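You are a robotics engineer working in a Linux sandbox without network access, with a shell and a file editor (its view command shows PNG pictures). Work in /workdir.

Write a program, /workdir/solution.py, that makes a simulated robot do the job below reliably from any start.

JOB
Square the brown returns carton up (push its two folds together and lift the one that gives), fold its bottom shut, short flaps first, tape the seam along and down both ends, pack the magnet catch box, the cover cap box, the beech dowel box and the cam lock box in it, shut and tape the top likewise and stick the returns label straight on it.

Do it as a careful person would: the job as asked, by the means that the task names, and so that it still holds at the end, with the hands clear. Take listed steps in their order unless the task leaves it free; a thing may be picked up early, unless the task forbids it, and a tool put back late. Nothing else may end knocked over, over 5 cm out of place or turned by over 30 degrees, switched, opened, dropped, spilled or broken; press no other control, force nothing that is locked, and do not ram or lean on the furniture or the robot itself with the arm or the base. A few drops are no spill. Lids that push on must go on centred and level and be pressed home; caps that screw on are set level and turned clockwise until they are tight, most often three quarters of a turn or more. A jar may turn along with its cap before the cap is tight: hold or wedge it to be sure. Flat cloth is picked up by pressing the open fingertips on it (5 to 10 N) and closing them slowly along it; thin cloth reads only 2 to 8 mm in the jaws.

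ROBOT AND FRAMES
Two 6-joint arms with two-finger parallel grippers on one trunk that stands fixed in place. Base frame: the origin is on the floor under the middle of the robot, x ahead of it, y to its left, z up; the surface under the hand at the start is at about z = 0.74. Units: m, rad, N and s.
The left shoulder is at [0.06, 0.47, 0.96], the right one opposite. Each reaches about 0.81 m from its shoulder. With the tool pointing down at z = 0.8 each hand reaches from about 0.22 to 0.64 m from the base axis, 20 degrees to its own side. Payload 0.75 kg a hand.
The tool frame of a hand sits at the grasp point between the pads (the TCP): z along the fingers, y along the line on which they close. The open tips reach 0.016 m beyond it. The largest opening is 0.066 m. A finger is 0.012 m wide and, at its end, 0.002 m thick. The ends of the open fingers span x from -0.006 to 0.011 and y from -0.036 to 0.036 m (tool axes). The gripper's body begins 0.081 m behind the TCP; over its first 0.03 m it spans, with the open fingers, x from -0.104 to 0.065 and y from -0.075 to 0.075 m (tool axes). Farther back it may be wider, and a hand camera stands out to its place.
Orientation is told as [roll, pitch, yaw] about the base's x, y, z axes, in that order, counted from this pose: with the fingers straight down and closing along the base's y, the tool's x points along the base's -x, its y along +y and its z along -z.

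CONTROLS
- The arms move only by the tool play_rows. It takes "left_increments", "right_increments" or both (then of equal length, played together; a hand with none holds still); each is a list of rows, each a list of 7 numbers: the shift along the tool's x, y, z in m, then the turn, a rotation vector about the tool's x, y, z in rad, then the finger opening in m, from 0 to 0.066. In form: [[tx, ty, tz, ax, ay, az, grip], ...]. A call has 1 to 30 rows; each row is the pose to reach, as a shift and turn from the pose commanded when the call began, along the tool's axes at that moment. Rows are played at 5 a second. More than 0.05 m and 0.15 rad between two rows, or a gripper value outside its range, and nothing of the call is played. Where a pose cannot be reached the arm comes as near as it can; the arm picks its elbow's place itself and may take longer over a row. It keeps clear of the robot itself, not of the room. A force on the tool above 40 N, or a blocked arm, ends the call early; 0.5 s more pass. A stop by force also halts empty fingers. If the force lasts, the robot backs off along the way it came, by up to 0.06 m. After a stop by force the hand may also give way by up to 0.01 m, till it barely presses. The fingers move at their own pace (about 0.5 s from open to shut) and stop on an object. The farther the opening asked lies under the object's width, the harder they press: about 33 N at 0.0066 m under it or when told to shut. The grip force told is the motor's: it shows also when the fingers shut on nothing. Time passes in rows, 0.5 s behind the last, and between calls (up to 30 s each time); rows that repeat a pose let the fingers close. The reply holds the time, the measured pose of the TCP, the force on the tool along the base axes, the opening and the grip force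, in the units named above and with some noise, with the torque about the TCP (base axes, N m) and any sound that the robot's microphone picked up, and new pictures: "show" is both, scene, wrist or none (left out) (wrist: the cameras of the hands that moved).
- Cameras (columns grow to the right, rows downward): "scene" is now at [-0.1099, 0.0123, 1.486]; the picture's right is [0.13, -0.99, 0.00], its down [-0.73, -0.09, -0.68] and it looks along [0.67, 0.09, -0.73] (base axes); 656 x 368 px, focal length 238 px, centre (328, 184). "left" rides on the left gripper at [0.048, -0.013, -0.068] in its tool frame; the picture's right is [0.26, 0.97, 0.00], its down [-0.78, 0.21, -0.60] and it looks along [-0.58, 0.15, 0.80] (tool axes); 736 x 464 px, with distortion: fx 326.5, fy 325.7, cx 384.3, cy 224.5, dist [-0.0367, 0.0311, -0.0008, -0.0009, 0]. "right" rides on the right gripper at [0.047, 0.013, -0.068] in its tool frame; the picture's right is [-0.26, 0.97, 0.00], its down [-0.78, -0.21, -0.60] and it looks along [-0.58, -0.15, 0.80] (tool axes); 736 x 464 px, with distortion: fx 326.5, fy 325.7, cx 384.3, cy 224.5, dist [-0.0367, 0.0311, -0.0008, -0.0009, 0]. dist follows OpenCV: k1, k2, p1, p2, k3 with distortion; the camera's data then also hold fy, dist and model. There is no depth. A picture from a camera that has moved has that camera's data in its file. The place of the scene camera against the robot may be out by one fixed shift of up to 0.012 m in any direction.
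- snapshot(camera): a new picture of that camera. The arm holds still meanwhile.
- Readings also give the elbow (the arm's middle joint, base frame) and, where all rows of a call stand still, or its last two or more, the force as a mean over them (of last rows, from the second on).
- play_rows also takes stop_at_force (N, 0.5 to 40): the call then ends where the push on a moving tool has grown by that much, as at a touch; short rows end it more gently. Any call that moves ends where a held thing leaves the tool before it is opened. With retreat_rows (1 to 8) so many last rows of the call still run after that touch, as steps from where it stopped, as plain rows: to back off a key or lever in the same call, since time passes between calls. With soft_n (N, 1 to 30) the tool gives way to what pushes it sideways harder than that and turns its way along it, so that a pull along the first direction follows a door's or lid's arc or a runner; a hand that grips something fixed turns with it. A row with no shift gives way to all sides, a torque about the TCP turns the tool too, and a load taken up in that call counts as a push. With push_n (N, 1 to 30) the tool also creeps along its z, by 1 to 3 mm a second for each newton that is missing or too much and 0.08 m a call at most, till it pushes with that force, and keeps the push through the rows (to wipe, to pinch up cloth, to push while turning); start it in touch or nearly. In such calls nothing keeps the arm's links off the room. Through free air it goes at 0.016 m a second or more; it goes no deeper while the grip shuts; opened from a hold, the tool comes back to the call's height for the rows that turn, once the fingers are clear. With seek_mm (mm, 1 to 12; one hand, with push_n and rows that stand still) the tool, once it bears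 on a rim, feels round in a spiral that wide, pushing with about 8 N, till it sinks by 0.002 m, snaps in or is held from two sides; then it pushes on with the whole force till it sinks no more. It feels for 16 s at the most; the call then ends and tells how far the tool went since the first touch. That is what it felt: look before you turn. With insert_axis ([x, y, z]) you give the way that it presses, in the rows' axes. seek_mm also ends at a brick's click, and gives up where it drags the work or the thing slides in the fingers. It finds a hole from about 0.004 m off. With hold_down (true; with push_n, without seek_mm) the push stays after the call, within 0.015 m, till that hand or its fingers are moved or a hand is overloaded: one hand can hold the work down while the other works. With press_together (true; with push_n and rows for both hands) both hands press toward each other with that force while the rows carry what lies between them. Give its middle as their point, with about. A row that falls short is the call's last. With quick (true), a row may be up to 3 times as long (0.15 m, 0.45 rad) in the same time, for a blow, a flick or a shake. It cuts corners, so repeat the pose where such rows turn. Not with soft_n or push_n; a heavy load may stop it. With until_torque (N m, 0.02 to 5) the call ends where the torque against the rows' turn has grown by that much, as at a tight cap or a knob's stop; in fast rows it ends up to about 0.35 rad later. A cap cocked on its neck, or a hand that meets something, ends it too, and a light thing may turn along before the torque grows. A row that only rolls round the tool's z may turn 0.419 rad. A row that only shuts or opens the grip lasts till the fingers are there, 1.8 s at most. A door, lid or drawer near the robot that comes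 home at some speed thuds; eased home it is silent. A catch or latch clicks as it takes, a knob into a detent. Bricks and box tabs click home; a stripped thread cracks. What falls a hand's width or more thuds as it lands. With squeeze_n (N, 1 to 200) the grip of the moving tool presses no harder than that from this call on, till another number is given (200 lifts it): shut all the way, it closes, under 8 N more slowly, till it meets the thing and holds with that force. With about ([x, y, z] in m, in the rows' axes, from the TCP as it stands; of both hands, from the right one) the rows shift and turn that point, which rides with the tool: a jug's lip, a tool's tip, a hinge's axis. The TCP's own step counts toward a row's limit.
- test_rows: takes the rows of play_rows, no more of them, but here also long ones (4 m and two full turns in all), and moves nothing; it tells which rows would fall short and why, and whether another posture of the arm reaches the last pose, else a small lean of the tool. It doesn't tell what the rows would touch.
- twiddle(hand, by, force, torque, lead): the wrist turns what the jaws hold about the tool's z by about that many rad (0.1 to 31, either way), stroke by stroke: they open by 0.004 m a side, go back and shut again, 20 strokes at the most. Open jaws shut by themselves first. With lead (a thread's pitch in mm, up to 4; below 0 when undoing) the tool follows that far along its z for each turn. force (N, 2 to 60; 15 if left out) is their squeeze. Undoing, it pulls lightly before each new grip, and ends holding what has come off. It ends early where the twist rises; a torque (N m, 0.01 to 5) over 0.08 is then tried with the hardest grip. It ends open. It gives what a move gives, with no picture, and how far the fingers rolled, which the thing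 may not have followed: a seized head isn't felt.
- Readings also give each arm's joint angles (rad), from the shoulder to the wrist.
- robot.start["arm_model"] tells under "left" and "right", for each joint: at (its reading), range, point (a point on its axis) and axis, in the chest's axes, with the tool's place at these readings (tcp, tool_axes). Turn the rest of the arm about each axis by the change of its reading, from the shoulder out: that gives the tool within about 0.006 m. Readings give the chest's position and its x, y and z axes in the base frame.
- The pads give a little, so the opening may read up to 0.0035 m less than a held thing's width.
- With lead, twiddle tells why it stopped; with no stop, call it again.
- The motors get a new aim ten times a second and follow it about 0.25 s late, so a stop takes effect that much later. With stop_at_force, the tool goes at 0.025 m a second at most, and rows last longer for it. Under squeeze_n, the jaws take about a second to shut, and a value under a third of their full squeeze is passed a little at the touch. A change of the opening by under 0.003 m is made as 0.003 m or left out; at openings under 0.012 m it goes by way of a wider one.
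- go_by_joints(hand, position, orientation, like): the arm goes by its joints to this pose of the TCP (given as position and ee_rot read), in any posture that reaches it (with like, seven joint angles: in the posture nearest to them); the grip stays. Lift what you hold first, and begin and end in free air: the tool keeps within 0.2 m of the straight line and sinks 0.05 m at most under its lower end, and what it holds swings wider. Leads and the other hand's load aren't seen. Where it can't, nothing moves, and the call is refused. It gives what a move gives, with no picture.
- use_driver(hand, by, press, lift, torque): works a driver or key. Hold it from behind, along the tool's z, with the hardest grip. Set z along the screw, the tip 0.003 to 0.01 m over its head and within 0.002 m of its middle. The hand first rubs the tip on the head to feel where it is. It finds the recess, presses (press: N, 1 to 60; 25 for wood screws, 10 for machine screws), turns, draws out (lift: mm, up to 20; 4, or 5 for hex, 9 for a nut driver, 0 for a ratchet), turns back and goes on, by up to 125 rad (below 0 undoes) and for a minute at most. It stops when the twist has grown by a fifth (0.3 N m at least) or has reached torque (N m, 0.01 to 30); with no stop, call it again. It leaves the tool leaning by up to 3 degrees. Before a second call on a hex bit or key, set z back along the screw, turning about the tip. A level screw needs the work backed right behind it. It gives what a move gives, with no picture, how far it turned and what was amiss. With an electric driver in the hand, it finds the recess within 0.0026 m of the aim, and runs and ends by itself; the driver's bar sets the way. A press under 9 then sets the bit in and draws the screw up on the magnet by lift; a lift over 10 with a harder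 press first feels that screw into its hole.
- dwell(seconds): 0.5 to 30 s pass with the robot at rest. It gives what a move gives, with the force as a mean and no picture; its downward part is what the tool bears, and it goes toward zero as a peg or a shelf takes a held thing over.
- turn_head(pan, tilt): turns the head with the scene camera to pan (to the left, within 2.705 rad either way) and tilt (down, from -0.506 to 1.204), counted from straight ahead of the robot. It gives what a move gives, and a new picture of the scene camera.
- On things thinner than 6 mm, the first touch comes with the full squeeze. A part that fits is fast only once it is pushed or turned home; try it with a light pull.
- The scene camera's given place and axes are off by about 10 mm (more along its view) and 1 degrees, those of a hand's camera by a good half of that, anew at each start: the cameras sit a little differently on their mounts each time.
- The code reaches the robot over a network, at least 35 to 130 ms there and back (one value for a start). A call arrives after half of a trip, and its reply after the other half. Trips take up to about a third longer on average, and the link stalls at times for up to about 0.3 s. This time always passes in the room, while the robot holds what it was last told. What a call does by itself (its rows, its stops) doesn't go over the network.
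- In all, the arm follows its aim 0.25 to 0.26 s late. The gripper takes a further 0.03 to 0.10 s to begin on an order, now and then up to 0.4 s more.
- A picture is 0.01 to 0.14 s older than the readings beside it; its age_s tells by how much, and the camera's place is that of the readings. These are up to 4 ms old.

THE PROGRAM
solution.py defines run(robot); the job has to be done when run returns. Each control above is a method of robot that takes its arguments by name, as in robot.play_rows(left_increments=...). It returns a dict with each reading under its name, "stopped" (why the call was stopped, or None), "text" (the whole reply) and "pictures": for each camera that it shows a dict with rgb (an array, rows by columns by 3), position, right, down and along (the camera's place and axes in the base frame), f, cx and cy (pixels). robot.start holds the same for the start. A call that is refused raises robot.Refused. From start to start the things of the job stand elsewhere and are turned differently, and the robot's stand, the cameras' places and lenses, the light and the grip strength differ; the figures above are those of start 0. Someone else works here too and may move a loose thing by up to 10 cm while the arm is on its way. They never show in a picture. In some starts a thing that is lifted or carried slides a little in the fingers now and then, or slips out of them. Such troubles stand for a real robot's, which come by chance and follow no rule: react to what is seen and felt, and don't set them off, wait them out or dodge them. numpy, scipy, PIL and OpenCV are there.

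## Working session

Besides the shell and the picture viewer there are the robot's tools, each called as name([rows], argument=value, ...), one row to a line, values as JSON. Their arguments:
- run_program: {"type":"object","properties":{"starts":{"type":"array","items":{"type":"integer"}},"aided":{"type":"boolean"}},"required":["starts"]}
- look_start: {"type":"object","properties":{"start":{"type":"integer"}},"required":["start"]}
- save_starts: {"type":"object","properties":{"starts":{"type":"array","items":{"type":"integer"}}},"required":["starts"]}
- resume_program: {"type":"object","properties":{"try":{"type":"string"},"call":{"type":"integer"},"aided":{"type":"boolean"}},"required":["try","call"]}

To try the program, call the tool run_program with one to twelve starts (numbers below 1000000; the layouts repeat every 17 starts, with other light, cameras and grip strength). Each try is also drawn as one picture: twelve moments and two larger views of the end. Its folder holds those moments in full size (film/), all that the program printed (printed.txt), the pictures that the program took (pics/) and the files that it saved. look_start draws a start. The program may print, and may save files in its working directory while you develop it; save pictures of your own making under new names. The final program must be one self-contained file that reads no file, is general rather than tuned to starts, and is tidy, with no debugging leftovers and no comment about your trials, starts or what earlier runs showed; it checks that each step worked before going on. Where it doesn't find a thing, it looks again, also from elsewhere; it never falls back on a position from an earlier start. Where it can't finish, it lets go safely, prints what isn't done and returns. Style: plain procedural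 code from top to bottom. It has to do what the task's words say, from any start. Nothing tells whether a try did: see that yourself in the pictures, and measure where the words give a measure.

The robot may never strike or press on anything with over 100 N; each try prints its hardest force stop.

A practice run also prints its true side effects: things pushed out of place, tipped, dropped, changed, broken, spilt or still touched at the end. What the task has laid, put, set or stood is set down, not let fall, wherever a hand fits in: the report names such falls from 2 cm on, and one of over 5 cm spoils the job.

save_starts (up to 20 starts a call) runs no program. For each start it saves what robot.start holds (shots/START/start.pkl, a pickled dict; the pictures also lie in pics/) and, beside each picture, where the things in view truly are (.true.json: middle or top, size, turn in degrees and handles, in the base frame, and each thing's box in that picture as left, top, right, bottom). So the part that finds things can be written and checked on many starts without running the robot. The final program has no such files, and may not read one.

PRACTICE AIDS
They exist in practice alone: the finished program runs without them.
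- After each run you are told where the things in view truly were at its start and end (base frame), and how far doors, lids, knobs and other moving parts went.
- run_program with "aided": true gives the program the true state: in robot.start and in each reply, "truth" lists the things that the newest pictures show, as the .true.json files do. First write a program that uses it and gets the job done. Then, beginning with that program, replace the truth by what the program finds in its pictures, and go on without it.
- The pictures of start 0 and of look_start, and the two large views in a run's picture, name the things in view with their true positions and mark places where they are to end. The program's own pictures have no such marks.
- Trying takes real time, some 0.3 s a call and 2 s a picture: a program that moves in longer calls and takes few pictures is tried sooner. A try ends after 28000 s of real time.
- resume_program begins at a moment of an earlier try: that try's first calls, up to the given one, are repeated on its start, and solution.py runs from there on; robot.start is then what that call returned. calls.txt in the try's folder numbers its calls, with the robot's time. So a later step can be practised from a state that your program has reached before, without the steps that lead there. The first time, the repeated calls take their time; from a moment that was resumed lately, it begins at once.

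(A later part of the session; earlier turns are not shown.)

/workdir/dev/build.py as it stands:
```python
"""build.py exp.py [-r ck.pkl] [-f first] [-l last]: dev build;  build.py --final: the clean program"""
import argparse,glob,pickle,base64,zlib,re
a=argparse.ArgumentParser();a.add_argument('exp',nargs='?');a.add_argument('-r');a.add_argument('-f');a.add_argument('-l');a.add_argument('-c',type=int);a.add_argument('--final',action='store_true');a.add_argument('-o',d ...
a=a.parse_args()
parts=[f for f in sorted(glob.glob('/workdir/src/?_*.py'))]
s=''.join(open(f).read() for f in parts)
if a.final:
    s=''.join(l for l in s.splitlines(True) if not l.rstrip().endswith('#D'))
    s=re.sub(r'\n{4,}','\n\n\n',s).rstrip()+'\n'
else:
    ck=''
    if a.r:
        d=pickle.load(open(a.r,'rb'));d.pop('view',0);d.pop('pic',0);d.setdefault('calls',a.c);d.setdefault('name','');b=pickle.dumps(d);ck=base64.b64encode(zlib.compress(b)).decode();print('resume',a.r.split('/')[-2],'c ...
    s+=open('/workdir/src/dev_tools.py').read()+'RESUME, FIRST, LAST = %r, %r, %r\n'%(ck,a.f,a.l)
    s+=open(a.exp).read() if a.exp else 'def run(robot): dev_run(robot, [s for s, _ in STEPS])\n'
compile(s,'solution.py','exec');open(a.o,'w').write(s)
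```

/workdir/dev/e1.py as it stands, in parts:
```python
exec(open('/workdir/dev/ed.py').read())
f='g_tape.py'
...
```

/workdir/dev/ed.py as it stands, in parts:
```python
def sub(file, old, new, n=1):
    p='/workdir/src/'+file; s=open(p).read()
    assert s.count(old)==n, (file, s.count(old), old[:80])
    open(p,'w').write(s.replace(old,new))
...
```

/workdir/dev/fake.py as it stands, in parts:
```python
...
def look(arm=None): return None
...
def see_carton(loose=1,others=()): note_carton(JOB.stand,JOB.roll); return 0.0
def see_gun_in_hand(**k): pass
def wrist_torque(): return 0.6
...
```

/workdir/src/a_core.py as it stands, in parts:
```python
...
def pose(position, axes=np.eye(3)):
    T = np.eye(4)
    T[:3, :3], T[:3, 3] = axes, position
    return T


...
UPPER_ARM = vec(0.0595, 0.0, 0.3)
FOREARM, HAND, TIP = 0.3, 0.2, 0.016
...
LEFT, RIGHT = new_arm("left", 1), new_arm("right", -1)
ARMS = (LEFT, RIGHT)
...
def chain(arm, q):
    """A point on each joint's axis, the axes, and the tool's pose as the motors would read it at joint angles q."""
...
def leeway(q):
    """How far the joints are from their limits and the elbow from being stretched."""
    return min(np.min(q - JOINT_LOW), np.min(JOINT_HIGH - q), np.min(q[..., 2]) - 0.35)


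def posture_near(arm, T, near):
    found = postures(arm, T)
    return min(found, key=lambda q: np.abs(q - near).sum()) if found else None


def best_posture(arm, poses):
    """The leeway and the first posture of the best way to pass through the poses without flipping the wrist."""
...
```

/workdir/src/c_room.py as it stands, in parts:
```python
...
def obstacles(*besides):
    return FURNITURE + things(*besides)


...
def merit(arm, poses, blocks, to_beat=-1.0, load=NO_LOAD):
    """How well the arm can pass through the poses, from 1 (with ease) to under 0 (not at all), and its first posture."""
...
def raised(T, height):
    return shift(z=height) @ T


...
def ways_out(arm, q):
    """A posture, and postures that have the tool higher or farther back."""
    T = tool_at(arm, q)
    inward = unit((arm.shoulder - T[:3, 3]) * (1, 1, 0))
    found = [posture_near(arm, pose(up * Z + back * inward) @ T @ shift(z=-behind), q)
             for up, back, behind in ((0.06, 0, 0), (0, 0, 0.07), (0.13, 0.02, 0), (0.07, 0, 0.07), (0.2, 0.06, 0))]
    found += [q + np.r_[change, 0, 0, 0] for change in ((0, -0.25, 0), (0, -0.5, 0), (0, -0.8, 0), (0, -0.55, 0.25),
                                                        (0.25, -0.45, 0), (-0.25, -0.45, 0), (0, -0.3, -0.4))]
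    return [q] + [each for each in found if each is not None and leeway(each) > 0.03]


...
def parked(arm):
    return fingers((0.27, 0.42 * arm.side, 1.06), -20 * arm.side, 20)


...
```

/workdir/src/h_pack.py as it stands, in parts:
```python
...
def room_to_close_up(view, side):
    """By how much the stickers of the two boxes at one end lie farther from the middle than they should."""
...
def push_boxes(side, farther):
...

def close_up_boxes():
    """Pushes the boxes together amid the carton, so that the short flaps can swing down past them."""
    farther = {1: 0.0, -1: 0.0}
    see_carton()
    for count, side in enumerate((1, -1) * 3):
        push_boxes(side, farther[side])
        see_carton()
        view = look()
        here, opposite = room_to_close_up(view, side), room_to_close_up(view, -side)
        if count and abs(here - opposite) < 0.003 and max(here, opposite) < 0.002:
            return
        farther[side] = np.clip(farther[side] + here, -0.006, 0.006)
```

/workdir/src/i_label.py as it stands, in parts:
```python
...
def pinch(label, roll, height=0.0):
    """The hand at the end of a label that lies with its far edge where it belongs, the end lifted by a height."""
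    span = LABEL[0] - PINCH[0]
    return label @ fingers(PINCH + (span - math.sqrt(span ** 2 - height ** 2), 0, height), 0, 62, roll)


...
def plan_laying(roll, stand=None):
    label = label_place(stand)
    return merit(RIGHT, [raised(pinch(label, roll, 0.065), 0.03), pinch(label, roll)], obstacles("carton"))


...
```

```bash
cd /workdir && cat > /tmp/e.py <<'EOF'
exec(open('/workdir/dev/ed.py').read())
s=open('/workdir/src/h_pack.py').read()
i=s.index('def close_up_boxes')
s=s[:i]+'''def close_up_boxes():
    """Pushes the boxes together amid the carton, so that the short flaps can swing down past them.

    Each push is measured, and corrects the next one from that end. The first goes farthest, as it moves only two boxes.
    """
    farther, side = {1: 0.0, -1: 0.0}, 1
    see_carton()
    for count in range(6):
        push_boxes(side, farther[side])
        see_carton()
        view = look()
        gaps = {end: room_to_close_up(view, end) for end in farther}
        if count and abs(gaps[1] - gaps[-1]) < 0.0032 and max(gaps.values()) < 0.0016:
            return
        farther[side] = np.clip(farther[side] + gaps[side] + (0.0005 if count else 0.002), -0.006, 0.006)
        side = max(gaps, key=gaps.get) if count else -1
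'''
open('/workdir/src/h_pack.py','w').write(s)
# the waist's axis
sub('c_room.py','''    return [q] + [each for each in found if each is not None and leeway(each) > 0.03]''',
'''    return [q] + [each for each in found if each is not None and leeway(each) > 0.03 and wrist_reach(each) > 0.09]''')
sub('a_core.py','''def posture_near(''','''def wrist_reach(q):
    """How far the wrist is ahead of the waist's axis."""
    return UPPER_ARM[0] * math.cos(q[1]) + UPPER_ARM[2] * math.sin(q[1]) + FOREARM * math.sin(q[1] + q[2])


def posture_near(''')
sub('i_label.py','''    return merit(RIGHT, [raised(pinch(label, roll, 0.065), 0.03), pinch(label, roll)], obstacles("carton"))''',
'''    away = [pose(up * Z - back * label[:3, 0]) @ pinch(label, roll, 0.008) for back, up in ((0.03, 0.0), (0.05, 0.05))]
    return merit(RIGHT, [raised(pinch(label, roll, 0.065), 0.03), pinch(label, roll), *away], obstacles("carton"))''')
EOF
python3 /tmp/e.py; python3 - <<'EOF'
exec(open('/workdir/dev/lib.py').read())
for a in ARMS:
    q=best_posture(a,[parked(a)])[1]; j=chain(a,q)[0]; print(q.round(2),wrist_reach(q),np.linalg.norm((j[3]-j[0])[:2]))
EOF
sed -i 's/^def see_gun_in_hand(\*\*k): pass/def see_gun_in_hand(*a,**k): return True\ndef room_to_close_up(v,s): return 0.0/' dev/fake.py; cat dev/dry.py; cat src/g_tape.py
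```

```text
[ 0.17 -0.73  2.17  0.06  1.36 -0.18] 0.14273804412707924 0.14273804412707924
[ 0.17 -0.73  2.17  0.06  1.36 -0.18] 0.14273804412707924 0.14273804412707924
exec(open('/workdir/dev/layout.py').read())
exec(open('/workdir/dev/fake.py').read())
import io
verbose='-v' in sys.argv
for s in [int(a) for a in sys.argv[1:] if a!='-v']:
    t=layout(s);JOB.packed=[];JOB.label_laid=False;JOB.board_moved=np.zeros(3);JOB.gun_home=JOB.gun;JOB.heard='';b=t['returns board'];JOB.board=on_table(*b['centre'][:2],b['yaw'])@shift(z=0.009)
    for a in ARMS: a.grip=a.width=OPEN
    JOB.robot=SimpleNamespace(dwell=lambda **k:None)
    JOB.blocks.pop('carton',None)
    DEV.log=open('/workdir/dev/dry_%d.txt'%s,'w');CLOCK[0]=0;t0=time.time();res='ok'
    for step,what in STEPS[1:]:
        step=globals()[step.__name__]
        log('==',what,'t=%.0f cpu %.0f'%(CLOCK[0],time.time()-t0))
        try: step()
        except (Trouble,AssertionError) as e:
            res='FAIL %s: %s'%(what,e);log(res);break
    print(s,res,'t=%.0f cpu %.0f'%(CLOCK[0],time.time()-t0),flush=True)


# ---------------------------------------------------------------- taping

# The gun's frame lies amid its roller, with x along the handle toward the nose and y toward the blade and the roll.
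ROLLER = 0.012
GUN_PARTS = [((-0.165, -0.012, -0.029), (0.012, 0.118, 0.029)), ((-0.298, 0.022, -0.029), (-0.165, 0.049, 0.02))]
GUN_MASS, GUN_MIDDLE, GUN_HANDLE = 0.24, vec(-0.1, 0.05, 0), vec(-0.182, 0.0354, 0)
GUN_ROLL = vec(-0.1074, 0.0624, 0)
GUN_BODIES = cylinder(GUN_ROLL, 0.054, 0.027), rounded_box((-0.298, 0.024, -0.019), (-0.165, 0.0468, 0.019), 0.008)
GUN_GRIP = fingers(GUN_HANDLE + (0.007, 0, -0.006), 0, -2.5, 180)
GUN_NOSE = skin((-0.06, -0.012, -0.029), (0.012, 0.04, 0.029), 0.02)
ON_END, ON_TOP, TAPE_START, TAPE_STOP = END + ROLLER, TOP + ROLLER, -0.041, -0.046

# The roller's place along and above the seam, and how far the nose is swung forward from straight down.
GUN_WAY = [(-0.145, 0.04, 20), (-0.14, TAPE_START, 40), (-ON_END, TAPE_START, 40), (-ON_END, 0, 40), (-0.11, 0.02, 22),
           (-0.045, ON_TOP, 12), (0, ON_TOP, -10), (0.07, ON_TOP, -10), (0.095, ON_TOP, -42), (0.13, ON_TOP, -57),
           (ON_END, TAPE_STOP, -57), (ON_END, TAPE_STOP, -30), (0.143, -0.035, -28), (0.143, 0.04, -15)]


def spot_gun(view, centre, half):
    """Likely poses of the gun, to a centimetre, by its red hub and handle and its orange roll."""
    red, green, blue = np.moveaxis(np.log(cv2.GaussianBlur(view.rgb, (0, 0), 0.7) + 12), -1, 0)
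    scarlet, orange = (red - green > 0.4) & (green - blue < 0.25), (red - blue > 0.6) & (green - blue > 0.25)
    parts = [(scarlet, lambda u, v: np.hypot(u, v) < 0.028), (orange, lambda u, v: abs(np.hypot(u, v) - 0.046) < 0.006),
             (scarlet, lambda u, v: within((0.055, 0.009))(u + 0.125, v + 0.027))]
    found = spot(view, parts, centre, half, TABLE + 0.052, 0.004, range(-180, 180, 4), 2)
    log("    gun spot", [round(float(f[0]), 2) for f in found])  #D
    return [raised(roll, -0.023) @ pose(-GUN_ROLL) for score, roll in found if score > 0.68]


def fit_gun(view, gun, sizes, reach):
    """Fits the outlines of the gun's roll and handle. Gives the share that fits, and the gun's pose."""
    image, handle = warmth(view), gun @ pose(GUN_HANDLE)
    for search in (reach, reach / 3):
        segments = [each for body in GUN_BODIES for each in silhouette(view, handle, body - GUN_HANDLE)]
        handle, share = fit_rigid(view, image, handle, segments, sizes, search, 15)
    log("    gun", fmt(twist_of(inverse(gun @ pose(GUN_HANDLE)) @ handle), 1000), "%.2f" % share)  #D
    return share, handle @ pose(-GUN_HANDLE)


def sight_gun(view, gun, least=0.55):
    """The pose of the gun as it lies on the table, or None."""
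    share, gun = fit_gun(view, gun, (0.01, 0.01, 0.002, 0.003, 0.003, 0.08), 0.01)
    return gun if share > least else None


def gun_at(x, z, nose, top=None, hold=None):
    """The tool's pose with the roller at a place over the seam, and the gun's nose swung forward from straight down."""
    top, hold = (rim(), JOB.hold) if top is None else (top, hold)
    return top @ pose((x, 0, z), np.column_stack([-Z, -X, Y])) @ spin(Z, -nose) @ hold


def plan_taping(top, hold=GUN_GRIP):
    way, gun = [gun_at(*each, top, hold) for each in GUN_WAY], inverse(hold)
    score, posture = merit(RIGHT, way, obstacles("carton", "gun"), load=(GUN_MASS, put(gun, GUN_MIDDLE)))
    rooms = [distance(np.concatenate([put(T @ gun, part) for T in way[:3] + way[-4:]]), things("carton", "gun"))
             for part in (GUN_BODIES[0], GUN_NOSE)]
    return min(score, rooms[0] / 0.01, (rooms[1] - 0.004) / 0.02), posture


def plan_end_hold(top):
    """The left hand's open fingers on both long flaps, at the end where the tape stops."""
    return best_plan(LEFT, [[top @ fingers((0.085, 0, z), 180, 6, roll) for z in (0.075, 0.004)]
                            for roll in (180, 170, 190, 162, 198)], obstacles("carton"))


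def plan_side_hold(top):
    """The left hand's fingers on the far long flap, out of the gun's way."""
    return best_plan(LEFT, [[top @ fingers((0.05, -0.057, z), heading, 27, 180) for z in (0.045, 0.005)]
                            for heading in (110, 100, 120)], obstacles("carton"))


def hold_down(plan_for, force):
    LEFT.grip = OPEN
    for _ in range(3):
        score, plan, posture = plan_for(rim())
        if score <= 0:
            raise Trouble("the left arm finds no way to hold the carton down")
        swing(LEFT, plan[0], posture)
        if see_carton() < 0.006:
            break
    move(LEFT, plan[1], speed=0.04)
    move(LEFT, *[plan[1]] * 3, push=-force * Z)


def let_up():
    move(LEFT, *[LEFT.goal] * 2, push=0 * Z)
    move(LEFT, raised(LEFT.goal, 0.04), speed=0.05)


def plan_gun_grip(gun, hold=GUN_GRIP):
    """The way down to the handle. The wrist cannot roll quite half round, which a slight cant makes up for."""
    grips = [gun @ pose(GUN_HANDLE) @ spin(X, cant) @ spin(Z, twist) @ pose(-GUN_HANDLE) @ hold
             for twist in (0, 2, -2, 4, -4, 8, -8, 14, -14) for cant in (0, 2, -2, 3.5, -3.5)]
    for grip in grips:
        room, posture = best_posture(RIGHT, [raised(grip, z) for z in (0.06, 0.03, 0)])
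        if room > 0.04:
            return grip, posture
    raise Trouble("the right arm finds no way to the tape gun's place")


def carry_gun(hold):
    """Notes the tool's pose in the frame of the gun that it holds."""
    JOB.hold, gun = hold, inverse(hold)
    RIGHT.holds, RIGHT.point, RIGHT.load = "gun", gun[:3, 3], (GUN_MASS, put(gun, GUN_MIDDLE))
    RIGHT.held = put(gun, np.concatenate([corners(low, high, 3) for low, high in GUN_PARTS]))


def note_gun(gun):
    JOB.gun, JOB.blocks["gun"] = gun, [block(gun, low, high) for low, high in GUN_PARTS]


def find_gun():
    note_gun(find(RIGHT, "tape gun", spot_gun, sight_gun, GUN_MIDDLE - 0.04 * X, JOB.gun))


def see_gun_in_hand(pivots=(0, 7, -7, 14, 21, 29, 38, 48)):
    """Finds how the gun has settled between the fingers, and gives whether it is seen well.

    It may slide, pivot, or pry them apart, but hardly twists.
    """
    view = look(RIGHT)
    tool = view.camera @ inverse(eye_in_tool(RIGHT))
    if not 0.017 < RIGHT.width < 0.028:
        raise Lost("the tape gun is not between the fingers")
    found, handle = [], tool @ inverse(JOB.hold) @ pose(GUN_HANDLE)
    for pivot, pry in [(pivot, pry) for pivot in pivots for pry in (0, 7, -7)]:
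        guess = handle @ spin(Y, pivot) @ spin(Z, pry) @ pose(-GUN_HANDLE)
        found.append(fit_gun(view, guess, (0.004, 0.0006, 0.002, 0.0004, 0.06, 0.04), 0.007))
        if found[0][0] > 0.48:
            break
    share, gun = max(found, key=lambda each: each[0] + 0.04 * (each is found[0]))
    log("   in hand %.2f" % share, len(found), fmt(twist_of(inverse(tool @ inverse(GUN_GRIP) @ pose(GUN_HANDLE)) @ gun @ pose(GUN_HANDLE)), 1000, 0), "w%.1f" % (1000 * RIGHT.width))  #D
    if share > (0.2 if len(pivots) > 1 else 0.3):
        JOB.gun_width = RIGHT.width
        carry_gun(inverse(gun) @ tool)
    return share > 0.3


def lift_gun():
    grip, posture = plan_gun_grip(JOB.gun)
    RIGHT.grip, hold = 0.05, inverse(JOB.gun) @ grip
    swing(RIGHT, raised(grip, 0.06), posture)
    JOB.gun = close_in(RIGHT, JOB.gun, hold, lambda view, gun: sight_gun(view, gun, 0.45), [raised(hold, 0.06)])
    set_grip(RIGHT, 0.0, squeeze_n=200)
    del JOB.blocks["gun"]
    JOB.gun_width = RIGHT.width
    carry_gun(GUN_GRIP)
    move(RIGHT, raised(RIGHT.goal, 0.06), speed=0.03)


def put_gun_back():
    see_gun_in_hand()
    grip, posture = plan_gun_grip(JOB.gun_home, JOB.hold)
    swing(RIGHT, raised(grip, 0.06), posture)
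    move(RIGHT, raised(grip, 0.03), grip, speed=0.04)
    empty_hand(RIGHT)
    move(RIGHT, grip)
    set_grip(RIGHT, 0.05)
    move(RIGHT, raised(grip, 0.07))
    note_gun(JOB.gun_home)
    park(RIGHT)


def bring_gun():
    """Brings the gun to the first end of the seam. Where it slips, or turns far in the fingers, it is taken anew."""
    def held_well():
        seen = see_gun_in_hand()
        turned = math.degrees(np.linalg.norm(twist_of(inverse(GUN_GRIP) @ JOB.hold)[3:]))
        log("   taping %.2f turned %.0f" % (plan_taping(rim(), JOB.hold)[0], turned))  #D
        return seen and turned < 8 + 3 * attempt and plan_taping(rim(), JOB.hold)[0] > 0

    for attempt in range(6):
        try:
            lift_gun()
            if held_well():
                swing(RIGHT, gun_at(*GUN_WAY[0]), plan_taping(rim(), JOB.hold)[1])
                if held_well():
                    return move(RIGHT, gun_at(*GUN_WAY[0]), gun_at(*GUN_WAY[1]), speed=0.06)
            put_gun_back()
        except Lost as why:
            log("   LOST", why)  #D
            empty_hand(RIGHT)
            find_gun()
    raise Trouble("the tape gun cannot be brought to the seam")


def wrist_torque():
    """The torque with which the right wrist's last joint is held back. It tells how hard the roller presses."""
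    return STIFFNESS[5] * (postures_as_read(RIGHT, RIGHT.sent) - RIGHT.q)[5]


def roll_to(x, z, nose, press, ahead, slack):
    """Rolls on to a place, pressing on the carton, and pulling the harder the more the roller trails.

    Gives how far off that place the roller ends.
    """
    tape, top = JOB.tape, rim()
    goal = vec(x, 0, z) + tape.offset
    for _ in range(5):
        push = top[:3, :3] @ (press + tape.pull * ahead + tape.aside * Y)
        try:
            move(RIGHT, gun_at(goal[0], goal[2], nose), push=push, speed=0.04)
        except Trouble as why:
            tape.stops += 1
            if tape.stops > 2 or isinstance(why, Lost):
                raise
        off = put(inverse(top) @ RIGHT.pose, RIGHT.point) - goal
        log("  R", fmt((goal - tape.offset)[::2], 1000, 0), "o", fmt(tape.offset[::2], 1000, 0), "off", fmt(off, 1000, 0), "p%.1f a%.1f" % (tape.pull, tape.aside), "w%.1f" % (RIGHT.width * 1000), "T%.2f" % wrist_torque(), JOB.heard.count("rip"))  #D
        if tape.anchored and "snap" in JOB.heard:
            raise Trouble("the tape is cut too early")
        if RIGHT.width > 0.026:
            break
        tape.pull = np.clip(tape.pull - 300 * (off @ ahead), -2, 8)
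        tape.aside = np.clip(tape.aside - 250 * off[1], -5, 5)
        if off @ ahead > -slack:
            return off
    raise Trouble("the tape gun is stuck")


def tape_runs():
    """Whether the tape has been heard to come off the roll, and not to part since."""
    return "rip" in JOB.heard.rpartition("snap")[2]


def anchor_tape():
    """Dabs the tape's end on the first end wall, harder each time, until it is heard to come off the roll."""
    tape = JOB.tape
    tape.offset[0] = -0.003
    for _ in range(9):
        tape.pull = 0.0
        roll_to(-ON_END - 0.006 - max(0, tape.offset[0] - 0.008), TAPE_START, 40, 0 * X, -Z, 0.004)
        JOB.heard = ""
        for z in (TAPE_START, TAPE_START + 0.006):
            roll_to(-ON_END, z, 40, 3.5 * X, Z, 1.0)
            if tape_runs():
                JOB.heard, tape.anchored = "rip", True
                return
        if wrist_torque() > 0.75 or tape.offset[0] > 0.024:
            break
        tape.offset[0] += np.clip(0.02 * (0.6 - wrist_torque()), 0.002, 0.007)
    raise Trouble("the tape does not stick to the carton")


def tape_up_the_end():
    """Rolls up the wall with an even press. Where no tape is heard to run, it rolls over it again more firmly."""
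    tape = JOB.tape
    for torque in (0.5, 0.58, 0.65):
        for z in (-0.028, -0.016, -0.004):
            tape.pull = 1.0
            roll_to(-ON_END, z, 40, 3.5 * X, Z, 1.0)
            tape.offset[0] += np.clip(0.015 * (torque - wrist_torque()), -0.003, 0.003)
        if JOB.heard.count("rip") > 1:
            return


def mind_gun_seat():
    """Looks at the gun anew where pressing has turned it, which shows in the fingers' opening."""
    peek("seat", RIGHT)  #D
    if abs(RIGHT.width - JOB.gun_width) > 0.0005:
        see_gun_in_hand(pivots=[0])
        JOB.tape.offset[2] = 0.0


def roll_along_top(x, nose, force):
    """Rolls on along the top, and learns its height on the way."""
    JOB.tape.offset[2] += 0.7 * roll_to(x, ON_TOP, nose, -force * Z, X, 0.008)[2]


def tape_onto_top():
    """Rolls round the first edge, rising until the wrist feels that the roller is clear of it, and comes down on the seam."""
    tape = JOB.tape
    tape.offset[0] += roll_to(-ON_END, -0.002, 40, 3.5 * X, Z, 0.003)[0] - 0.003
    roll_to(0.002 - ON_END, 0.010, 32, 3 * X, Z, 0.003)
    roll_to(0.008 - ON_END, ON_TOP + 0.006, 22, 2 * X, Z, 0.002)
    tape.pull = 1.0
    for _ in range(5):
        roll_to(-0.1, ON_TOP + 0.008, 15, 0 * Z, X, 1.0)
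        if wrist_torque() < 0.2:
            break
        tape.offset[2] += 0.005
    tape.pull = 2.0
    roll_to(-0.097, ON_TOP + 0.008, 15, 0 * Z, X, 0.005)
    mind_gun_seat()
    for x in (-0.094, -0.072, -0.05):
        roll_along_top(x, 12, 5)


def tape_along_and_down():
    """The roller goes round the second edge without pressing, which would tip the carton."""
    tape = JOB.tape
    tape.pull, tape.offset = 0.5, np.zeros(3)
    roll_along_top(-0.04, -10, 3)
    mind_gun_seat()
    for x in (-0.02, 0.01, 0.04, 0.07):
        roll_along_top(x, -10, 6)
        if x > 0 and see_carton() > 0.025:
            raise Trouble("the tape gun drags the carton along")
    mind_gun_seat()
    for x, nose, force in ((0.092, -20, 5), (0.098, -42, 4), (0.105, -48, 3)):
        roll_to(x, ON_TOP, nose, -force * Z, X, 0.008)
    tape.offset = np.zeros(3)
    roll_to(0.117, ON_TOP + 0.002, -55, 0 * Z, X, 0.004)
    roll_to(ON_END + 0.009, ON_TOP, -57, 0 * Z, X, 0.004)
    tape.pull = 0.3
    roll_to(ON_END + 0.009, 0.0, -57, 0 * Z, -Z, 0.004)
    roll_to(ON_END + 0.007, -0.012, -57, 0 * Z, -Z, 0.004)
    for z in (-0.012, -0.024, -0.036, TAPE_STOP):
        tape.anchored = z > TAPE_STOP
        tape.offset[0] += 0.7 * roll_to(ON_END, z, -57, -3.2 * X, -Z, 0.006)[0]


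def cut_tape():
    """Swings the blade into the tape and takes the gun away. If the tape still hangs on, a pull over the blade parts it."""
    for nose in (-50, -44, -38, -32, -26):
        move(RIGHT, gun_at(ON_END + JOB.tape.offset[0], TAPE_STOP, nose), speed=0.04)
        log("  cut", nose, "w%.1f" % (RIGHT.width * 1000), "T%.2f" % wrist_torque())  #D
        if "snap" in JOB.heard:
            break
    for stop in np.r_[np.linspace((ON_END + 0.02, TAPE_STOP, nose), GUN_WAY[-2], 3), np.linspace(*GUN_WAY[-2:], 4)[1:]]:
        move(RIGHT, gun_at(*stop), push=0 * Z, speed=0.06)
    for _ in range(3):
        if tape_runs():
            move(RIGHT, raised(RIGHT.goal, 0.03), speed=0.06)
    if tape_runs():
        raise Trouble("the tape is not cut")


def tape_seam():
    """Holds the long flaps shut, and runs the tape up one end, along the seam and down the other end."""
    JOB.tape, JOB.heard = SimpleNamespace(offset=np.zeros(3), pull=0.0, aside=0.0, stops=0, anchored=False), ""
    sprung = upper_flaps().copy()
    hold_down(plan_end_hold, 10)
    upper_flaps()[:] = 90
    try:
        see_carton()
        bring_gun()
        anchor_tape()
        tape_up_the_end()
    except Trouble:
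        upper_flaps()[:] = sprung
        raise
    tape_onto_top()
    let_up()
    move(LEFT, shift(0.04, 0.1, 0.05) @ LEFT.goal)
    hold_down(plan_side_hold, 14)
    tape_along_and_down()
    peek("b")  #D
    cut_tape()
    let_up()


def tidy_gun():
    """Lays the gun down, or takes it up first if it has got out of place."""
    park(LEFT)
    if not RIGHT.holds:
        find_gun()
        if np.abs(put(JOB.gun, GUN_PARTS[1]) - put(JOB.gun_home, GUN_PARTS[1])).max() > 0.025:
            lift_gun()
    if RIGHT.holds:
        put_gun_back()
    park(RIGHT)
    see_carton()
```

```bash
cd /workdir && (OMP_NUM_THREADS=1 timeout 280 python3 dev/dry.py 2 15 > /tmp/d1.txt 2>&1 & OMP_NUM_THREADS=1 timeout 280 python3 dev/dry.py 8 4 > /tmp/d2.txt 2>&1; wait); cat /tmp/d1.txt /tmp/d2.txt; python3 dev/build.py; sed -n 80,130p src/dev_tools.py
```

```text
2 ok t=1055 cpu 32
15 ok t=1090 cpu 69
8 ok t=1121 cpu 66
4 ok t=1169 cpu 43
    steps = list(zip(steps, names))
    if RESUME:
        ck = pickle.loads(zlib.decompress(base64.b64decode(RESUME)))
        for a, d in zip(ARMS, ck["arms"]): vars(a).update(d)
        vars(JOB).update(ck["job"]); JOB.robot = robot; DEV.calls = ck["calls"]; DEV.truth = ck.get("truth", [])
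        steps = steps[names.index(FIRST or ck["name"]):]
    else:
        begin(robot)
    try:
        for s, name in steps:
            checkpoint(name)
            persist(s)
            if name == LAST: break
        checkpoint("end")
    except Exception:
        tb = traceback.format_exc().strip().split("\n"); log("FAILED", tb[-1], [l.split(", ", 1)[1] for l in tb if l.startswith("  File")][-6:]); print("FAILED", tb[-1])
    with open("rows.pkl", "wb") as f: pickle.dump(DEV.rows, f)
def spy(arm, eye, target, low=0.79):
    best = None
    for h in range(0, 360, 15):
        T = aiming(arm, np.array(eye, float), target, h) @ np.eye(4)
        for roll in range(0, 360, 15):
            T = aiming(arm, np.array(eye, float), target, h); room, q = best_posture(arm, [T])
            z = min(put(T, p)[2] for p in ((0, 0.04, 0.016), (0, -0.04, 0.016), (0, 0.075, -0.09), (0, -0.075, -0.09), (-0.104, 0, -0.12), (0, 0, -0.2)))
            if z > low and room > 0.05 and (best is None or min(room, 0.3) + z > best[0]): best = (min(room, 0.3) + z, T, q)
            break
    if best is None: raise Trouble("no spy pose")
    swing(arm, best[1], best[2])
def true_stand():
    K, phi, _ = true_carton()
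    x = K[:3, 0] if JOB.stand[:3, 0] @ K[:3, 0] > 0 else -K[:3, 0]
    return on_table(K[0, 3], K[1, 3], math.degrees(math.atan2(x[1], x[0])))
def true_things():
    JOB.blocks = getattr(JOB, "blocks", {})
    for t in DEV.truth:
        key = {"label feeder": "feeder", "returns board": "board", "red tape gun": "gun"}.get(t["name"], t["name"] if t["name"].endswith(" box") else None)
        if key: s = t["size"]; JOB.blocks[key] = [block(on_table(*t["centre"][:2], t["yaw"]), (-s[0] / 2, -s[1] / 2, 0), (s[0] / 2, s[1] / 2, t["foot_top_z"][1] - TABLE))]
def compare_carton(stand, roll, skew, flaps, share):
    K, phi, fl = true_carton()
    text = "    carton r%d (%.3f %.3f %.1f) skew %.1f flaps %s share %.2f" % (roll, *stand[:2, 3], yaw_of(stand), skew, fmt(flaps[int(roll == 180)], 1, 0), share)
    if K is not None: text += " ERR %s %.1f skew %.1f" % (fmt((stand - K)[:2, 3], 1000), wrap(yaw_of(stand) - yaw_of(K), 180), phi - 90)
    log(text)
def gun_true():
    t = true("red tape gun")
    return pose(t["centre"]) @ spin(Z, t["yaw"]) @ shift(0.0343 + 0.1074, 0.008 - 0.0624)
```

run_program(starts=[121,123,127,128,135,136,139,141,143,146,147,149], aided=true)

```text
start 121: the program ran to its end; ended at 1485 s after 792 calls; force stops 2, the hardest at 42 N; side effects: returns board was pushed out of place; picture: runs/090_start121/film.png
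truly, at the start (base frame, m): brown returns carton middle [0.43, -0.004, 0.742], turned -88.0 degrees; magnet catch box middle [0.354, 0.286, 0.767], turned -71.0 degrees; brown returns carton inside top [0.385, -0.005, 0.818], turned -88.0 degrees; cover cap box middle [0.388, 0.188, 0.767], turned -71.0 degrees; beech dowel box middle [0.444, 0.318, 0.767], turned -71.0 degrees; cam lock box middle [0.478, 0.22, 0.767], turned -71.0 degrees; returns label middle [0.551, -0.317, 0.815], turned -78.0 degrees; brown returns carton front bottom flap middle [0.341, -0.007, 0.742], turned to 0.0 degrees (shut 90.0, open 0.0); brown returns carton left bottom flap middle [0.344, 0.024, 0.748], turned to 0.0 degrees (shut 90.0, open 0.0); brown returns carton back bottom flap middle [0.346, -0.156, 0.751], turned to 0.0 degrees (shut 90.0, open 0.0); brown returns carton left wall middle [0.429, 0.026, 0.748], turned to 2.0 degrees (shut 90.0, open 0.0); brown returns carton back wall middle [0.434, -0.153, 0.751], turned to 178.0 degrees (shut 90.0, open 0.0); brown returns carton left top flap middle [0.514, 0.029, 0.748], turned to 0.0 degrees (shut 90.0, open 0.0); brown returns carton front top flap middle [0.518, -0.001, 0.742], turned to 0.0 degrees (shut 90.0, open 0.0); brown returns carton back top flap middle [0.523, -0.151, 0.751], turned to 0.0 degrees (shut 90.0, open 0.0); returns board middle [0.416, 0.253, 0.744], turned -71.0 degrees
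truly, at the end (base frame, m): brown returns carton middle [0.421, 0.033, 0.792], turned -38.0 degrees; magnet catch box middle [0.42, -0.015, 0.765], turned 53.0 degrees; brown returns carton inside top [0.374, -0.027, 0.748], turned -38.0 degrees; cover cap box middle [0.378, 0.015, 0.764], turned 53.0 degrees; beech dowel box middle [0.373, -0.075, 0.764], turned -128.0 degrees; cam lock box middle [0.333, -0.045, 0.765], turned -128.0 degrees; returns label middle [0.551, -0.317, 0.815], turned -78.0 degrees; returns board middle [0.394, 0.317, 0.744], turned -71.0 degrees; brown returns carton back top flap middle [0.35, -0.068, 0.866], turned to 52.5 degrees (shut 90.0, open 0.0); brown returns carton back wall middle [0.332, -0.092, 0.792], turned to 92.5 degrees (shut 90.0, open 0.0); label feeder middle [0.577, -0.312, 0.777], turned -78.0 degrees
truly, parts that move: brown returns carton front bottom flap turns from 90 (shut) to 0 (open) degrees: 0 at the start, -4.1 to 90.4 on the way, 90 at the end; brown returns carton left bottom flap turns from 90 (shut) to 0 (open) degrees: 0 at the start, 0 to 154.8 on the way, 89.7 at the end; brown returns carton back bottom flap turns from 90 (shut) to 0 (open) degrees: 0 at the start, -3 to 90.5 on the way, 90 at the end; brown returns carton left wall turns from 90 (shut) to 0 (open) degrees: 2 at the start, 2 to 135 on the way, 87.6 at the end; brown returns carton back wall turns from 90 (shut) to 0 (open) degrees: 178 at the start, 45 to 178 on the way, 92.5 at the end; brown returns carton left top flap turns from 90 (shut) to 0 (open) degrees: 0 at the start, 0 to 154.2 on the way, 91.5 at the end; brown returns carton front top flap turns from 90 (shut) to 0 (open) degrees: 0 at the start, -68.2 to 90.4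 on the way, 53.3 at the end; brown returns carton back top flap turns from 90 (shut) to 0 (open) degrees: 0 at the start, -69.2 to 90.4 on the way, 52.5 at the end
FAILED <run_path>.Trouble: the right arm cannot reach [ 0.548 -0.521  0.838]

start 123: the program ran to its end; ended at 1777 s after 949 calls; force stops 0; side effects: none; picture: runs/090_start123/film.png
truly, at the start (base frame, m): brown returns carton middle [0.455, -0.047, 0.742], turned -91.0 degrees; magnet catch box middle [0.429, 0.153, 0.767], turned 26.0 degrees; brown returns carton inside top [0.41, -0.046, 0.818], turned -91.0 degrees; cover cap box middle [0.523, 0.198, 0.767], turned 26.0 degrees; beech dowel box middle [0.387, 0.239, 0.767], turned 26.0 degrees; cam lock box middle [0.481, 0.285, 0.767], turned 26.0 degrees; returns label middle [0.532, -0.366, 0.815], turned -99.0 degrees; returns board middle [0.455, 0.219, 0.744], turned 26.0 degrees; brown returns carton back bottom flap middle [0.364, -0.196, 0.751], turned to 0.0 degrees (shut 90.0, open 0.0); brown returns carton front bottom flap middle [0.366, -0.046, 0.742], turned to 0.0 degrees (shut 90.0, open 0.0); brown returns carton left bottom flap middle [0.37, -0.016, 0.748], turned to 0.0 degrees (shut 90.0, open 0.0); brown returns carton back wall middle [0.453, -0.197, 0.751], turned to 178.0 degrees (shut 90.0, open 0.0); brown returns carton left wall middle [0.455, -0.017, 0.748], turned to 2.0 degrees (shut 90.0, open 0.0); brown returns carton back top flap middle [0.542, -0.198, 0.751], turned to 0.0 degrees (shut 90.0, open 0.0); brown returns carton left top flap middle [0.54, -0.018, 0.748], turned to 0.0 degrees (shut 90.0, open 0.0); brown returns carton front top flap middle [0.544, -0.048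, 0.742], turned to 0.0 degrees (shut 90.0, open 0.0)
truly, at the end (base frame, m): brown returns carton middle [0.436, 0.008, 0.792], turned -43.0 degrees; returns label middle [0.364, -0.068, 0.845], turned 47.0 degrees; red tape gun middle [0.492, -0.532, 0.769], turned 4.0 degrees; label feeder middle [0.558, -0.371, 0.777], turned -99.0 degrees; returns board middle [0.45, 0.228, 0.744], turned 25.0 degrees; brown returns carton back top flap middle [0.361, -0.079, 0.843], turned to 90.4 degrees (shut 90.0, open 0.0); brown returns carton back wall middle [0.335, -0.107, 0.792], turned to 91.6 degrees (shut 90.0, open 0.0); brown returns carton right top flap middle [0.435, -0.097, 0.837], turned to 93.0 degrees (shut 90.0, open 0.0)
truly, parts that move: brown returns carton back bottom flap turns from 90 (shut) to 0 (open) degrees: 0 at the start, -3 to 90.5 on the way, 90 at the end; brown returns carton front bottom flap turns from 90 (shut) to 0 (open) degrees: 0 at the start, -3.8 to 90.4 on the way, 90 at the end; brown returns carton left bottom flap turns from 90 (shut) to 0 (open) degrees: 0 at the start, 0 to 154.5 on the way, 89.7 at the end; brown returns carton back wall turns from 90 (shut) to 0 (open) degrees: 178 at the start, 45 to 178 on the way, 91.6 at the end; brown returns carton left wall turns from 90 (shut) to 0 (open) degrees: 2 at the start, 2 to 135 on the way, 88.4 at the end; brown returns carton back top flap turns from 90 (shut) to 0 (open) degrees: 0 at the start, -72 to 90.6 on the way, 90.4 at the end; brown returns carton left top flap turns from 90 (shut) to 0 (open) degrees: 0 at the start, 0 to 155.3 on the way, 94.4 at the end; brown returns carton front top flap turns from 90 (shut) to 0 (open) degrees: 0 at the start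, -67.9 to 90.6 on the way, 90.5 at the end

start 127: the program ran to its end; ended at 207 s after 103 calls; force stops 0; side effects: none; picture: runs/090_start127/film.png
truly, at the start (base frame, m): brown returns carton middle [0.401, -0.129, 0.742], turned -96.0 degrees; magnet catch box middle [0.298, 0.171, 0.767], turned -44.0 degrees; brown returns carton inside top [0.357, -0.125, 0.818], turned -96.0 degrees; cover cap box middle [0.374, 0.099, 0.767], turned -44.0 degrees; beech dowel box middle [0.365, 0.241, 0.767], turned -44.0 degrees; cam lock box middle [0.44, 0.169, 0.767], turned -44.0 degrees; returns label middle [0.526, -0.411, 0.815], turned -103.0 degrees; returns board middle [0.369, 0.17, 0.744], turned -44.0 degrees; brown returns carton back wall middle [0.386, -0.278, 0.751], turned to 178.0 degrees (shut 90.0, open 0.0); brown returns carton back bottom flap middle [0.298, -0.27, 0.751], turned to 0.0 degrees (shut 90.0, open 0.0); brown returns carton left wall middle [0.404, -0.099, 0.748], turned to 2.0 degrees (shut 90.0, open 0.0); brown returns carton front bottom flap middle [0.313, -0.12, 0.742], turned to 0.0 degrees (shut 90.0, open 0.0); brown returns carton left bottom flap middle [0.319, -0.091, 0.748], turned to 0.0 degrees (shut 90.0, open 0.0); brown returns carton back top flap middle [0.475, -0.287, 0.751], turned to 0.0 degrees (shut 90.0, open 0.0); brown returns carton front top flap middle [0.489, -0.138, 0.742], turned to 0.0 degrees (shut 90.0, open 0.0); brown returns carton left top flap middle [0.488, -0.108, 0.748], turned to 0.0 degrees (shut 90.0, open 0.0)
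truly, at the end (base frame, m): brown returns carton middle [0.401, -0.129, 0.742], turned -96.0 degrees; magnet catch box middle [0.298, 0.171, 0.767], turned -44.0 degrees; brown returns carton inside top [0.357, -0.125, 0.818], turned -96.0 degrees; cover cap box middle [0.374, 0.099, 0.767], turned -44.0 degrees; beech dowel box middle [0.365, 0.241, 0.767], turned -44.0 degrees; cam lock box middle [0.44, 0.169, 0.767], turned -44.0 degrees; returns label middle [0.526, -0.411, 0.815], turned -103.0 degrees; brown returns carton back bottom flap middle [0.298, -0.27, 0.751], turned to 0.0 degrees (shut 90.0, open 0.0); brown returns carton right wall middle [0.383, -0.309, 0.744], turned to 2.0 degrees (shut 90.0, open 0.0); brown returns carton back wall middle [0.386, -0.278, 0.751], turned to 178.0 degrees (shut 90.0, open 0.0); red tape gun middle [0.415, -0.599, 0.769], turned 5.0 degrees; brown returns carton right top flap middle [0.468, -0.317, 0.744], turned to -0.0 degrees (shut 90.0, open 0.0); brown returns carton back top flap middle [0.475, -0.287, 0.751], turned to 0.0 degrees (shut 90.0, open 0.0); label feeder middle [0.552, -0.416, 0.777], turned -103.0 degrees; returns board middle [0.369, 0.17, 0.744], turned -44.0 degrees
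truly, parts that move: brown returns carton back wall turns from 90 (shut) to 0 (open) degrees: 178 at the start, 178 to 178 on the way, 178 at the end; brown returns carton back bottom flap turns from 90 (shut) to 0 (open) degrees: 0 at the start, 0 to 0 on the way, 0 at the end; brown returns carton left wall turns from 90 (shut) to 0 (open) degrees: 2 at the start, 2 to 2 on the way, 2 at the end; brown returns carton front bottom flap turns from 90 (shut) to 0 (open) degrees: 0 at the start, 0 to 0 on the way, 0 at the end; brown returns carton left bottom flap turns from 90 (shut) to 0 (open) degrees: 0 at the start, 0 to 0 on the way, 0 at the end; brown returns carton back top flap turns from 90 (shut) to 0 (open) degrees: 0 at the start, 0 to 0 on the way, 0 at the end; brown returns carton front top flap turns from 90 (shut) to 0 (open) degrees: 0 at the start, 0 to 0 on the way, 0 at the end; brown returns carton left top flap turns from 90 (shut) to 0 (open) degrees: 0 at the start, 0 to 0 on the way, 0 at the end
FAILED <run_path>.Trouble: there is no room to pack the carton

start 128: the program ran to its end; ended at 1443 s after 795 calls; force stops 0; side effects: none; picture: runs/090_start128/film.png
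truly, at the start (base frame, m): magnet catch box middle [0.472, 0.162, 0.767], turned 90.0 degrees; brown returns carton inside top [0.426, -0.038, 0.818], turned -105.0 degrees; cover cap box middle [0.473, 0.266, 0.767], turned 90.0 degrees; beech dowel box middle [0.376, 0.163, 0.767], turned 90.0 degrees; cam lock box middle [0.377, 0.267, 0.767], turned 90.0 degrees; returns label middle [0.606, -0.375, 0.815], turned -96.0 degrees; returns board middle [0.424, 0.214, 0.744], turned 90.0 degrees; brown returns carton back bottom flap middle [0.344, -0.171, 0.751], turned to 0.0 degrees (shut 90.0, open 0.0); brown returns carton back wall middle [0.429, -0.194, 0.751], turned to 178.0 degrees (shut 90.0, open 0.0); brown returns carton front bottom flap middle [0.384, -0.026, 0.742], turned to 0.0 degrees (shut 90.0, open 0.0); brown returns carton left bottom flap middle [0.395, 0.002, 0.748], turned to 0.0 degrees (shut 90.0, open 0.0); brown returns carton left wall middle [0.477, -0.021, 0.748], turned to 2.0 degrees (shut 90.0, open 0.0); brown returns carton back top flap middle [0.515, -0.218, 0.751], turned to 0.0 degrees (shut 90.0, open 0.0); brown returns carton front top flap middle [0.555, -0.073, 0.742], turned to 0.0 degrees (shut 90.0, open 0.0); brown returns carton left top flap middle [0.559, -0.043, 0.748], turned to 0.0 degrees (shut 90.0, open 0.0)
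truly, at the end (base frame, m): brown returns carton middle [0.431, 0.008, 0.792], turned -44.0 degrees; returns label middle [0.359, -0.064, 0.845], turned 45.0 degrees; returns board middle [0.423, 0.224, 0.744], turned 89.0 degrees; red tape gun middle [0.505, -0.533, 0.769], turned 5.0 degrees; brown returns carton back top flap middle [0.354, -0.078, 0.843], turned to 90.3 degrees (shut 90.0, open 0.0); brown returns carton back wall middle [0.327, -0.105, 0.792], turned to 92.0 degrees (shut 90.0, open 0.0); brown returns carton right top flap middle [0.427, -0.098, 0.837], turned to 92.7 degrees (shut 90.0, open 0.0)
truly, parts that move: brown returns carton back bottom flap turns from 90 (shut) to 0 (open) degrees: 0 at the start, -2.1 to 90.5 on the way, 90 at the end; brown returns carton back wall turns from 90 (shut) to 0 (open) degrees: 178 at the start, 45 to 178 on the way, 92 at the end; brown returns carton front bottom flap turns from 90 (shut) to 0 (open) degrees: 0 at the start, -2.8 to 90.4 on the way, 90.2 at the end; brown returns carton left bottom flap turns from 90 (shut) to 0 (open) degrees: 0 at the start, 0 to 155.3 on the way, 89.7 at the end; brown returns carton left wall turns from 90 (shut) to 0 (open) degrees: 2 at the start, 2 to 135 on the way, 88 at the end; brown returns carton back top flap turns from 90 (shut) to 0 (open) degrees: 0 at the start, -71 to 90.4 on the way, 90.3 at the end; brown returns carton front top flap turns from 90 (shut) to 0 (open) degrees: 0 at the start, -68.9 to 90.5 on the way, 90.4 at the end; brown returns carton left top flap turns from 90 (shut) to 0 (open) degrees: 0 at the start, 0 to 155 on the way, 92.3 at the end

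start 135: the program ran to its end; ended at 1446 s after 792 calls; force stops 0; side effects: none; picture: runs/090_start135/film.png
truly, at the start (base frame, m): brown returns carton middle [0.422, -0.034, 0.742], turned -89.0 degrees; magnet catch box middle [0.469, 0.326, 0.767], turned -174.0 degrees; brown returns carton inside top [0.377, -0.035, 0.818], turned -89.0 degrees; cover cap box middle [0.365, 0.315, 0.767], turned -174.0 degrees; beech dowel box middle [0.479, 0.23, 0.767], turned -174.0 degrees; cam lock box middle [0.375, 0.219, 0.767], turned -174.0 degrees; returns label middle [0.56, -0.361, 0.815], turned -80.0 degrees; brown returns carton front bottom flap middle [0.333, -0.036, 0.742], turned to 0.0 degrees (shut 90.0, open 0.0); brown returns carton left bottom flap middle [0.336, -0.006, 0.748], turned to 0.0 degrees (shut 90.0, open 0.0); brown returns carton back bottom flap middle [0.336, -0.186, 0.751], turned to 0.0 degrees (shut 90.0, open 0.0); brown returns carton left wall middle [0.421, -0.004, 0.748], turned to 2.0 degrees (shut 90.0, open 0.0); brown returns carton back wall middle [0.424, -0.184, 0.751], turned to 178.0 degrees (shut 90.0, open 0.0); brown returns carton left top flap middle [0.506, -0.002, 0.748], turned to 0.0 degrees (shut 90.0, open 0.0); brown returns carton front top flap middle [0.51, -0.033, 0.742], turned to 0.0 degrees (shut 90.0, open 0.0); brown returns carton back top flap middle [0.513, -0.182, 0.751], turned to 0.0 degrees (shut 90.0, open 0.0); returns board middle [0.422, 0.272, 0.744], turned -174.0 degrees
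truly, at the end (base frame, m): brown returns carton middle [0.43, 0.008, 0.792], turned -44.0 degrees; returns label middle [0.359, -0.067, 0.845], turned 45.0 degrees; red tape gun middle [0.447, -0.547, 0.769], turned -12.0 degrees; returns board middle [0.422, 0.272, 0.744], turned -174.0 degrees; brown returns carton back top flap middle [0.354, -0.078, 0.843], turned to 90.3 degrees (shut 90.0, open 0.0); brown returns carton back wall middle [0.327, -0.106, 0.792], turned to 92.0 degrees (shut 90.0, open 0.0); brown returns carton right top flap middle [0.427, -0.097, 0.837], turned to 92.6 degrees (shut 90.0, open 0.0); label feeder middle [0.585, -0.357, 0.777], turned -80.0 degrees
truly, parts that move: brown returns carton front bottom flap turns from 90 (shut) to 0 (open) degrees: 0 at the start, -2.8 to 90.4 on the way, 90 at the end; brown returns carton left bottom flap turns from 90 (shut) to 0 (open) degrees: 0 at the start, 0 to 154.4 on the way, 89.7 at the end; brown returns carton back bottom flap turns from 90 (shut) to 0 (open) degrees: 0 at the start, -2.9 to 90.4 on the way, 90 at the end; brown returns carton left wall turns from 90 (shut) to 0 (open) degrees: 2 at the start, 2 to 135 on the way, 88 at the end; brown returns carton back wall turns from 90 (shut) to 0 (open) degrees: 178 at the start, 45 to 178 on the way, 92 at the end; brown returns carton left top flap turns from 90 (shut) to 0 (open) degrees: 0 at the start, 0 to 154.6 on the way, 92.1 at the end; brown returns carton front top flap turns from 90 (shut) to 0 (open) degrees: 0 at the start, -66.8 to 90.5 on the way, 90.4 at the end; brown returns carton back top flap turns from 90 (shut) to 0 (open) degrees: 0 at the start, -72.3 to 90.4 on the way, 90.3 at the end

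start 136: the program ran to its end; ended at 1565 s after 804 calls; force stops 0; side effects: none; picture: runs/090_start136/film.png
truly, at the start (base frame, m): brown returns carton middle [0.39, -0.04, 0.742], turned -88.0 degrees; magnet catch box middle [0.322, 0.259, 0.767], turned -33.0 degrees; brown returns carton inside top [0.346, -0.042, 0.818], turned -88.0 degrees; cover cap box middle [0.409, 0.203, 0.767], turned -33.0 degrees; beech dowel box middle [0.374, 0.34, 0.767], turned -33.0 degrees; cam lock box middle [0.461, 0.284, 0.767], turned -33.0 degrees; returns label middle [0.514, -0.385, 0.815], turned -90.0 degrees; returns board middle [0.392, 0.272, 0.744], turned -33.0 degrees; brown returns carton left bottom flap middle [0.304, -0.013, 0.748], turned to 0.0 degrees (shut 90.0, open 0.0); brown returns carton front bottom flap middle [0.301, -0.044, 0.742], turned to 0.0 degrees (shut 90.0, open 0.0); brown returns carton left wall middle [0.389, -0.01, 0.748], turned to 2.0 degrees (shut 90.0, open 0.0); brown returns carton back bottom flap middle [0.307, -0.193, 0.751], turned to 0.0 degrees (shut 90.0, open 0.0); brown returns carton back wall middle [0.396, -0.19, 0.751], turned to 178.0 degrees (shut 90.0, open 0.0); brown returns carton left top flap middle [0.474, -0.007, 0.748], turned to 0.0 degrees (shut 90.0, open 0.0); brown returns carton front top flap middle [0.479, -0.037, 0.742], turned to 0.0 degrees (shut 90.0, open 0.0); brown returns carton back top flap middle [0.484, -0.187, 0.751], turned to 0.0 degrees (shut 90.0, open 0.0)
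truly, at the end (base frame, m): brown returns carton middle [0.438, 0.009, 0.792], turned -44.0 degrees; returns label middle [0.365, -0.066, 0.845], turned 46.0 degrees; red tape gun middle [0.421, -0.548, 0.769], turned -6.0 degrees; returns board middle [0.4, 0.282, 0.744], turned -33.0 degrees; label feeder middle [0.54, -0.385, 0.777], turned -90.0 degrees; brown returns carton back top flap middle [0.361, -0.077, 0.843], turned to 90.4 degrees (shut 90.0, open 0.0); brown returns carton back wall middle [0.334, -0.104, 0.792], turned to 91.5 degrees (shut 90.0, open 0.0); brown returns carton right top flap middle [0.435, -0.096, 0.837], turned to 92.8 degrees (shut 90.0, open 0.0)
truly, parts that move: brown returns carton left bottom flap turns from 90 (shut) to 0 (open) degrees: 0 at the start, 0 to 154.4 on the way, 89.7 at the end; brown returns carton front bottom flap turns from 90 (shut) to 0 (open) degrees: 0 at the start, -4.7 to 90.4 on the way, 90 at the end; brown returns carton left wall turns from 90 (shut) to 0 (open) degrees: 2 at the start, 2 to 135 on the way, 88.5 at the end; brown returns carton back bottom flap turns from 90 (shut) to 0 (open) degrees: 0 at the start, -3.9 to 90.5 on the way, 90 at the end; brown returns carton back wall turns from 90 (shut) to 0 (open) degrees: 178 at the start, 45 to 178 on the way, 91.5 at the end; brown returns carton left top flap turns from 90 (shut) to 0 (open) degrees: 0 at the start, 0 to 154.5 on the way, 93.3 at the end; brown returns carton front top flap turns from 90 (shut) to 0 (open) degrees: 0 at the start, -72.9 to 90.6 on the way, 90.4 at the end; brown returns carton back top flap turns from 90 (shut) to 0 (open) degrees: 0 at the start, -73.1 to 90.6 on the way, 90.4 at the end

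start 139: the program ran to its end; ended at 1462 s after 789 calls; force stops 0; side effects: none; picture: runs/090_start139/film.png
truly, at the start (base frame, m): brown returns carton middle [0.41, 0.005, 0.742], turned -90.0 degrees; magnet catch box middle [0.447, 0.315, 0.767], turned 159.0 degrees; brown returns carton inside top [0.365, 0.005, 0.818], turned -90.0 degrees; cover cap box middle [0.35, 0.353, 0.767], turned 159.0 degrees; beech dowel box middle [0.412, 0.225, 0.767], turned 159.0 degrees; cam lock box middle [0.315, 0.263, 0.767], turned 159.0 degrees; returns label middle [0.514, -0.335, 0.815], turned -90.0 degrees; brown returns carton left bottom flap middle [0.325, 0.035, 0.748], turned to 0.0 degrees (shut 90.0, open 0.0); brown returns carton front bottom flap middle [0.321, 0.005, 0.742], turned to 0.0 degrees (shut 90.0, open 0.0); brown returns carton left wall middle [0.41, 0.035, 0.748], turned to 2.0 degrees (shut 90.0, open 0.0); brown returns carton back bottom flap middle [0.321, -0.145, 0.751], turned to 0.0 degrees (shut 90.0, open 0.0); brown returns carton back wall middle [0.41, -0.145, 0.751], turned to 178.0 degrees (shut 90.0, open 0.0); brown returns carton left top flap middle [0.495, 0.035, 0.748], turned to 0.0 degrees (shut 90.0, open 0.0); brown returns carton front top flap middle [0.499, 0.005, 0.742], turned to 0.0 degrees (shut 90.0, open 0.0); returns board middle [0.381, 0.289, 0.744], turned 159.0 degrees; brown returns carton back top flap middle [0.499, -0.145, 0.751], turned to 0.0 degrees (shut 90.0, open 0.0)
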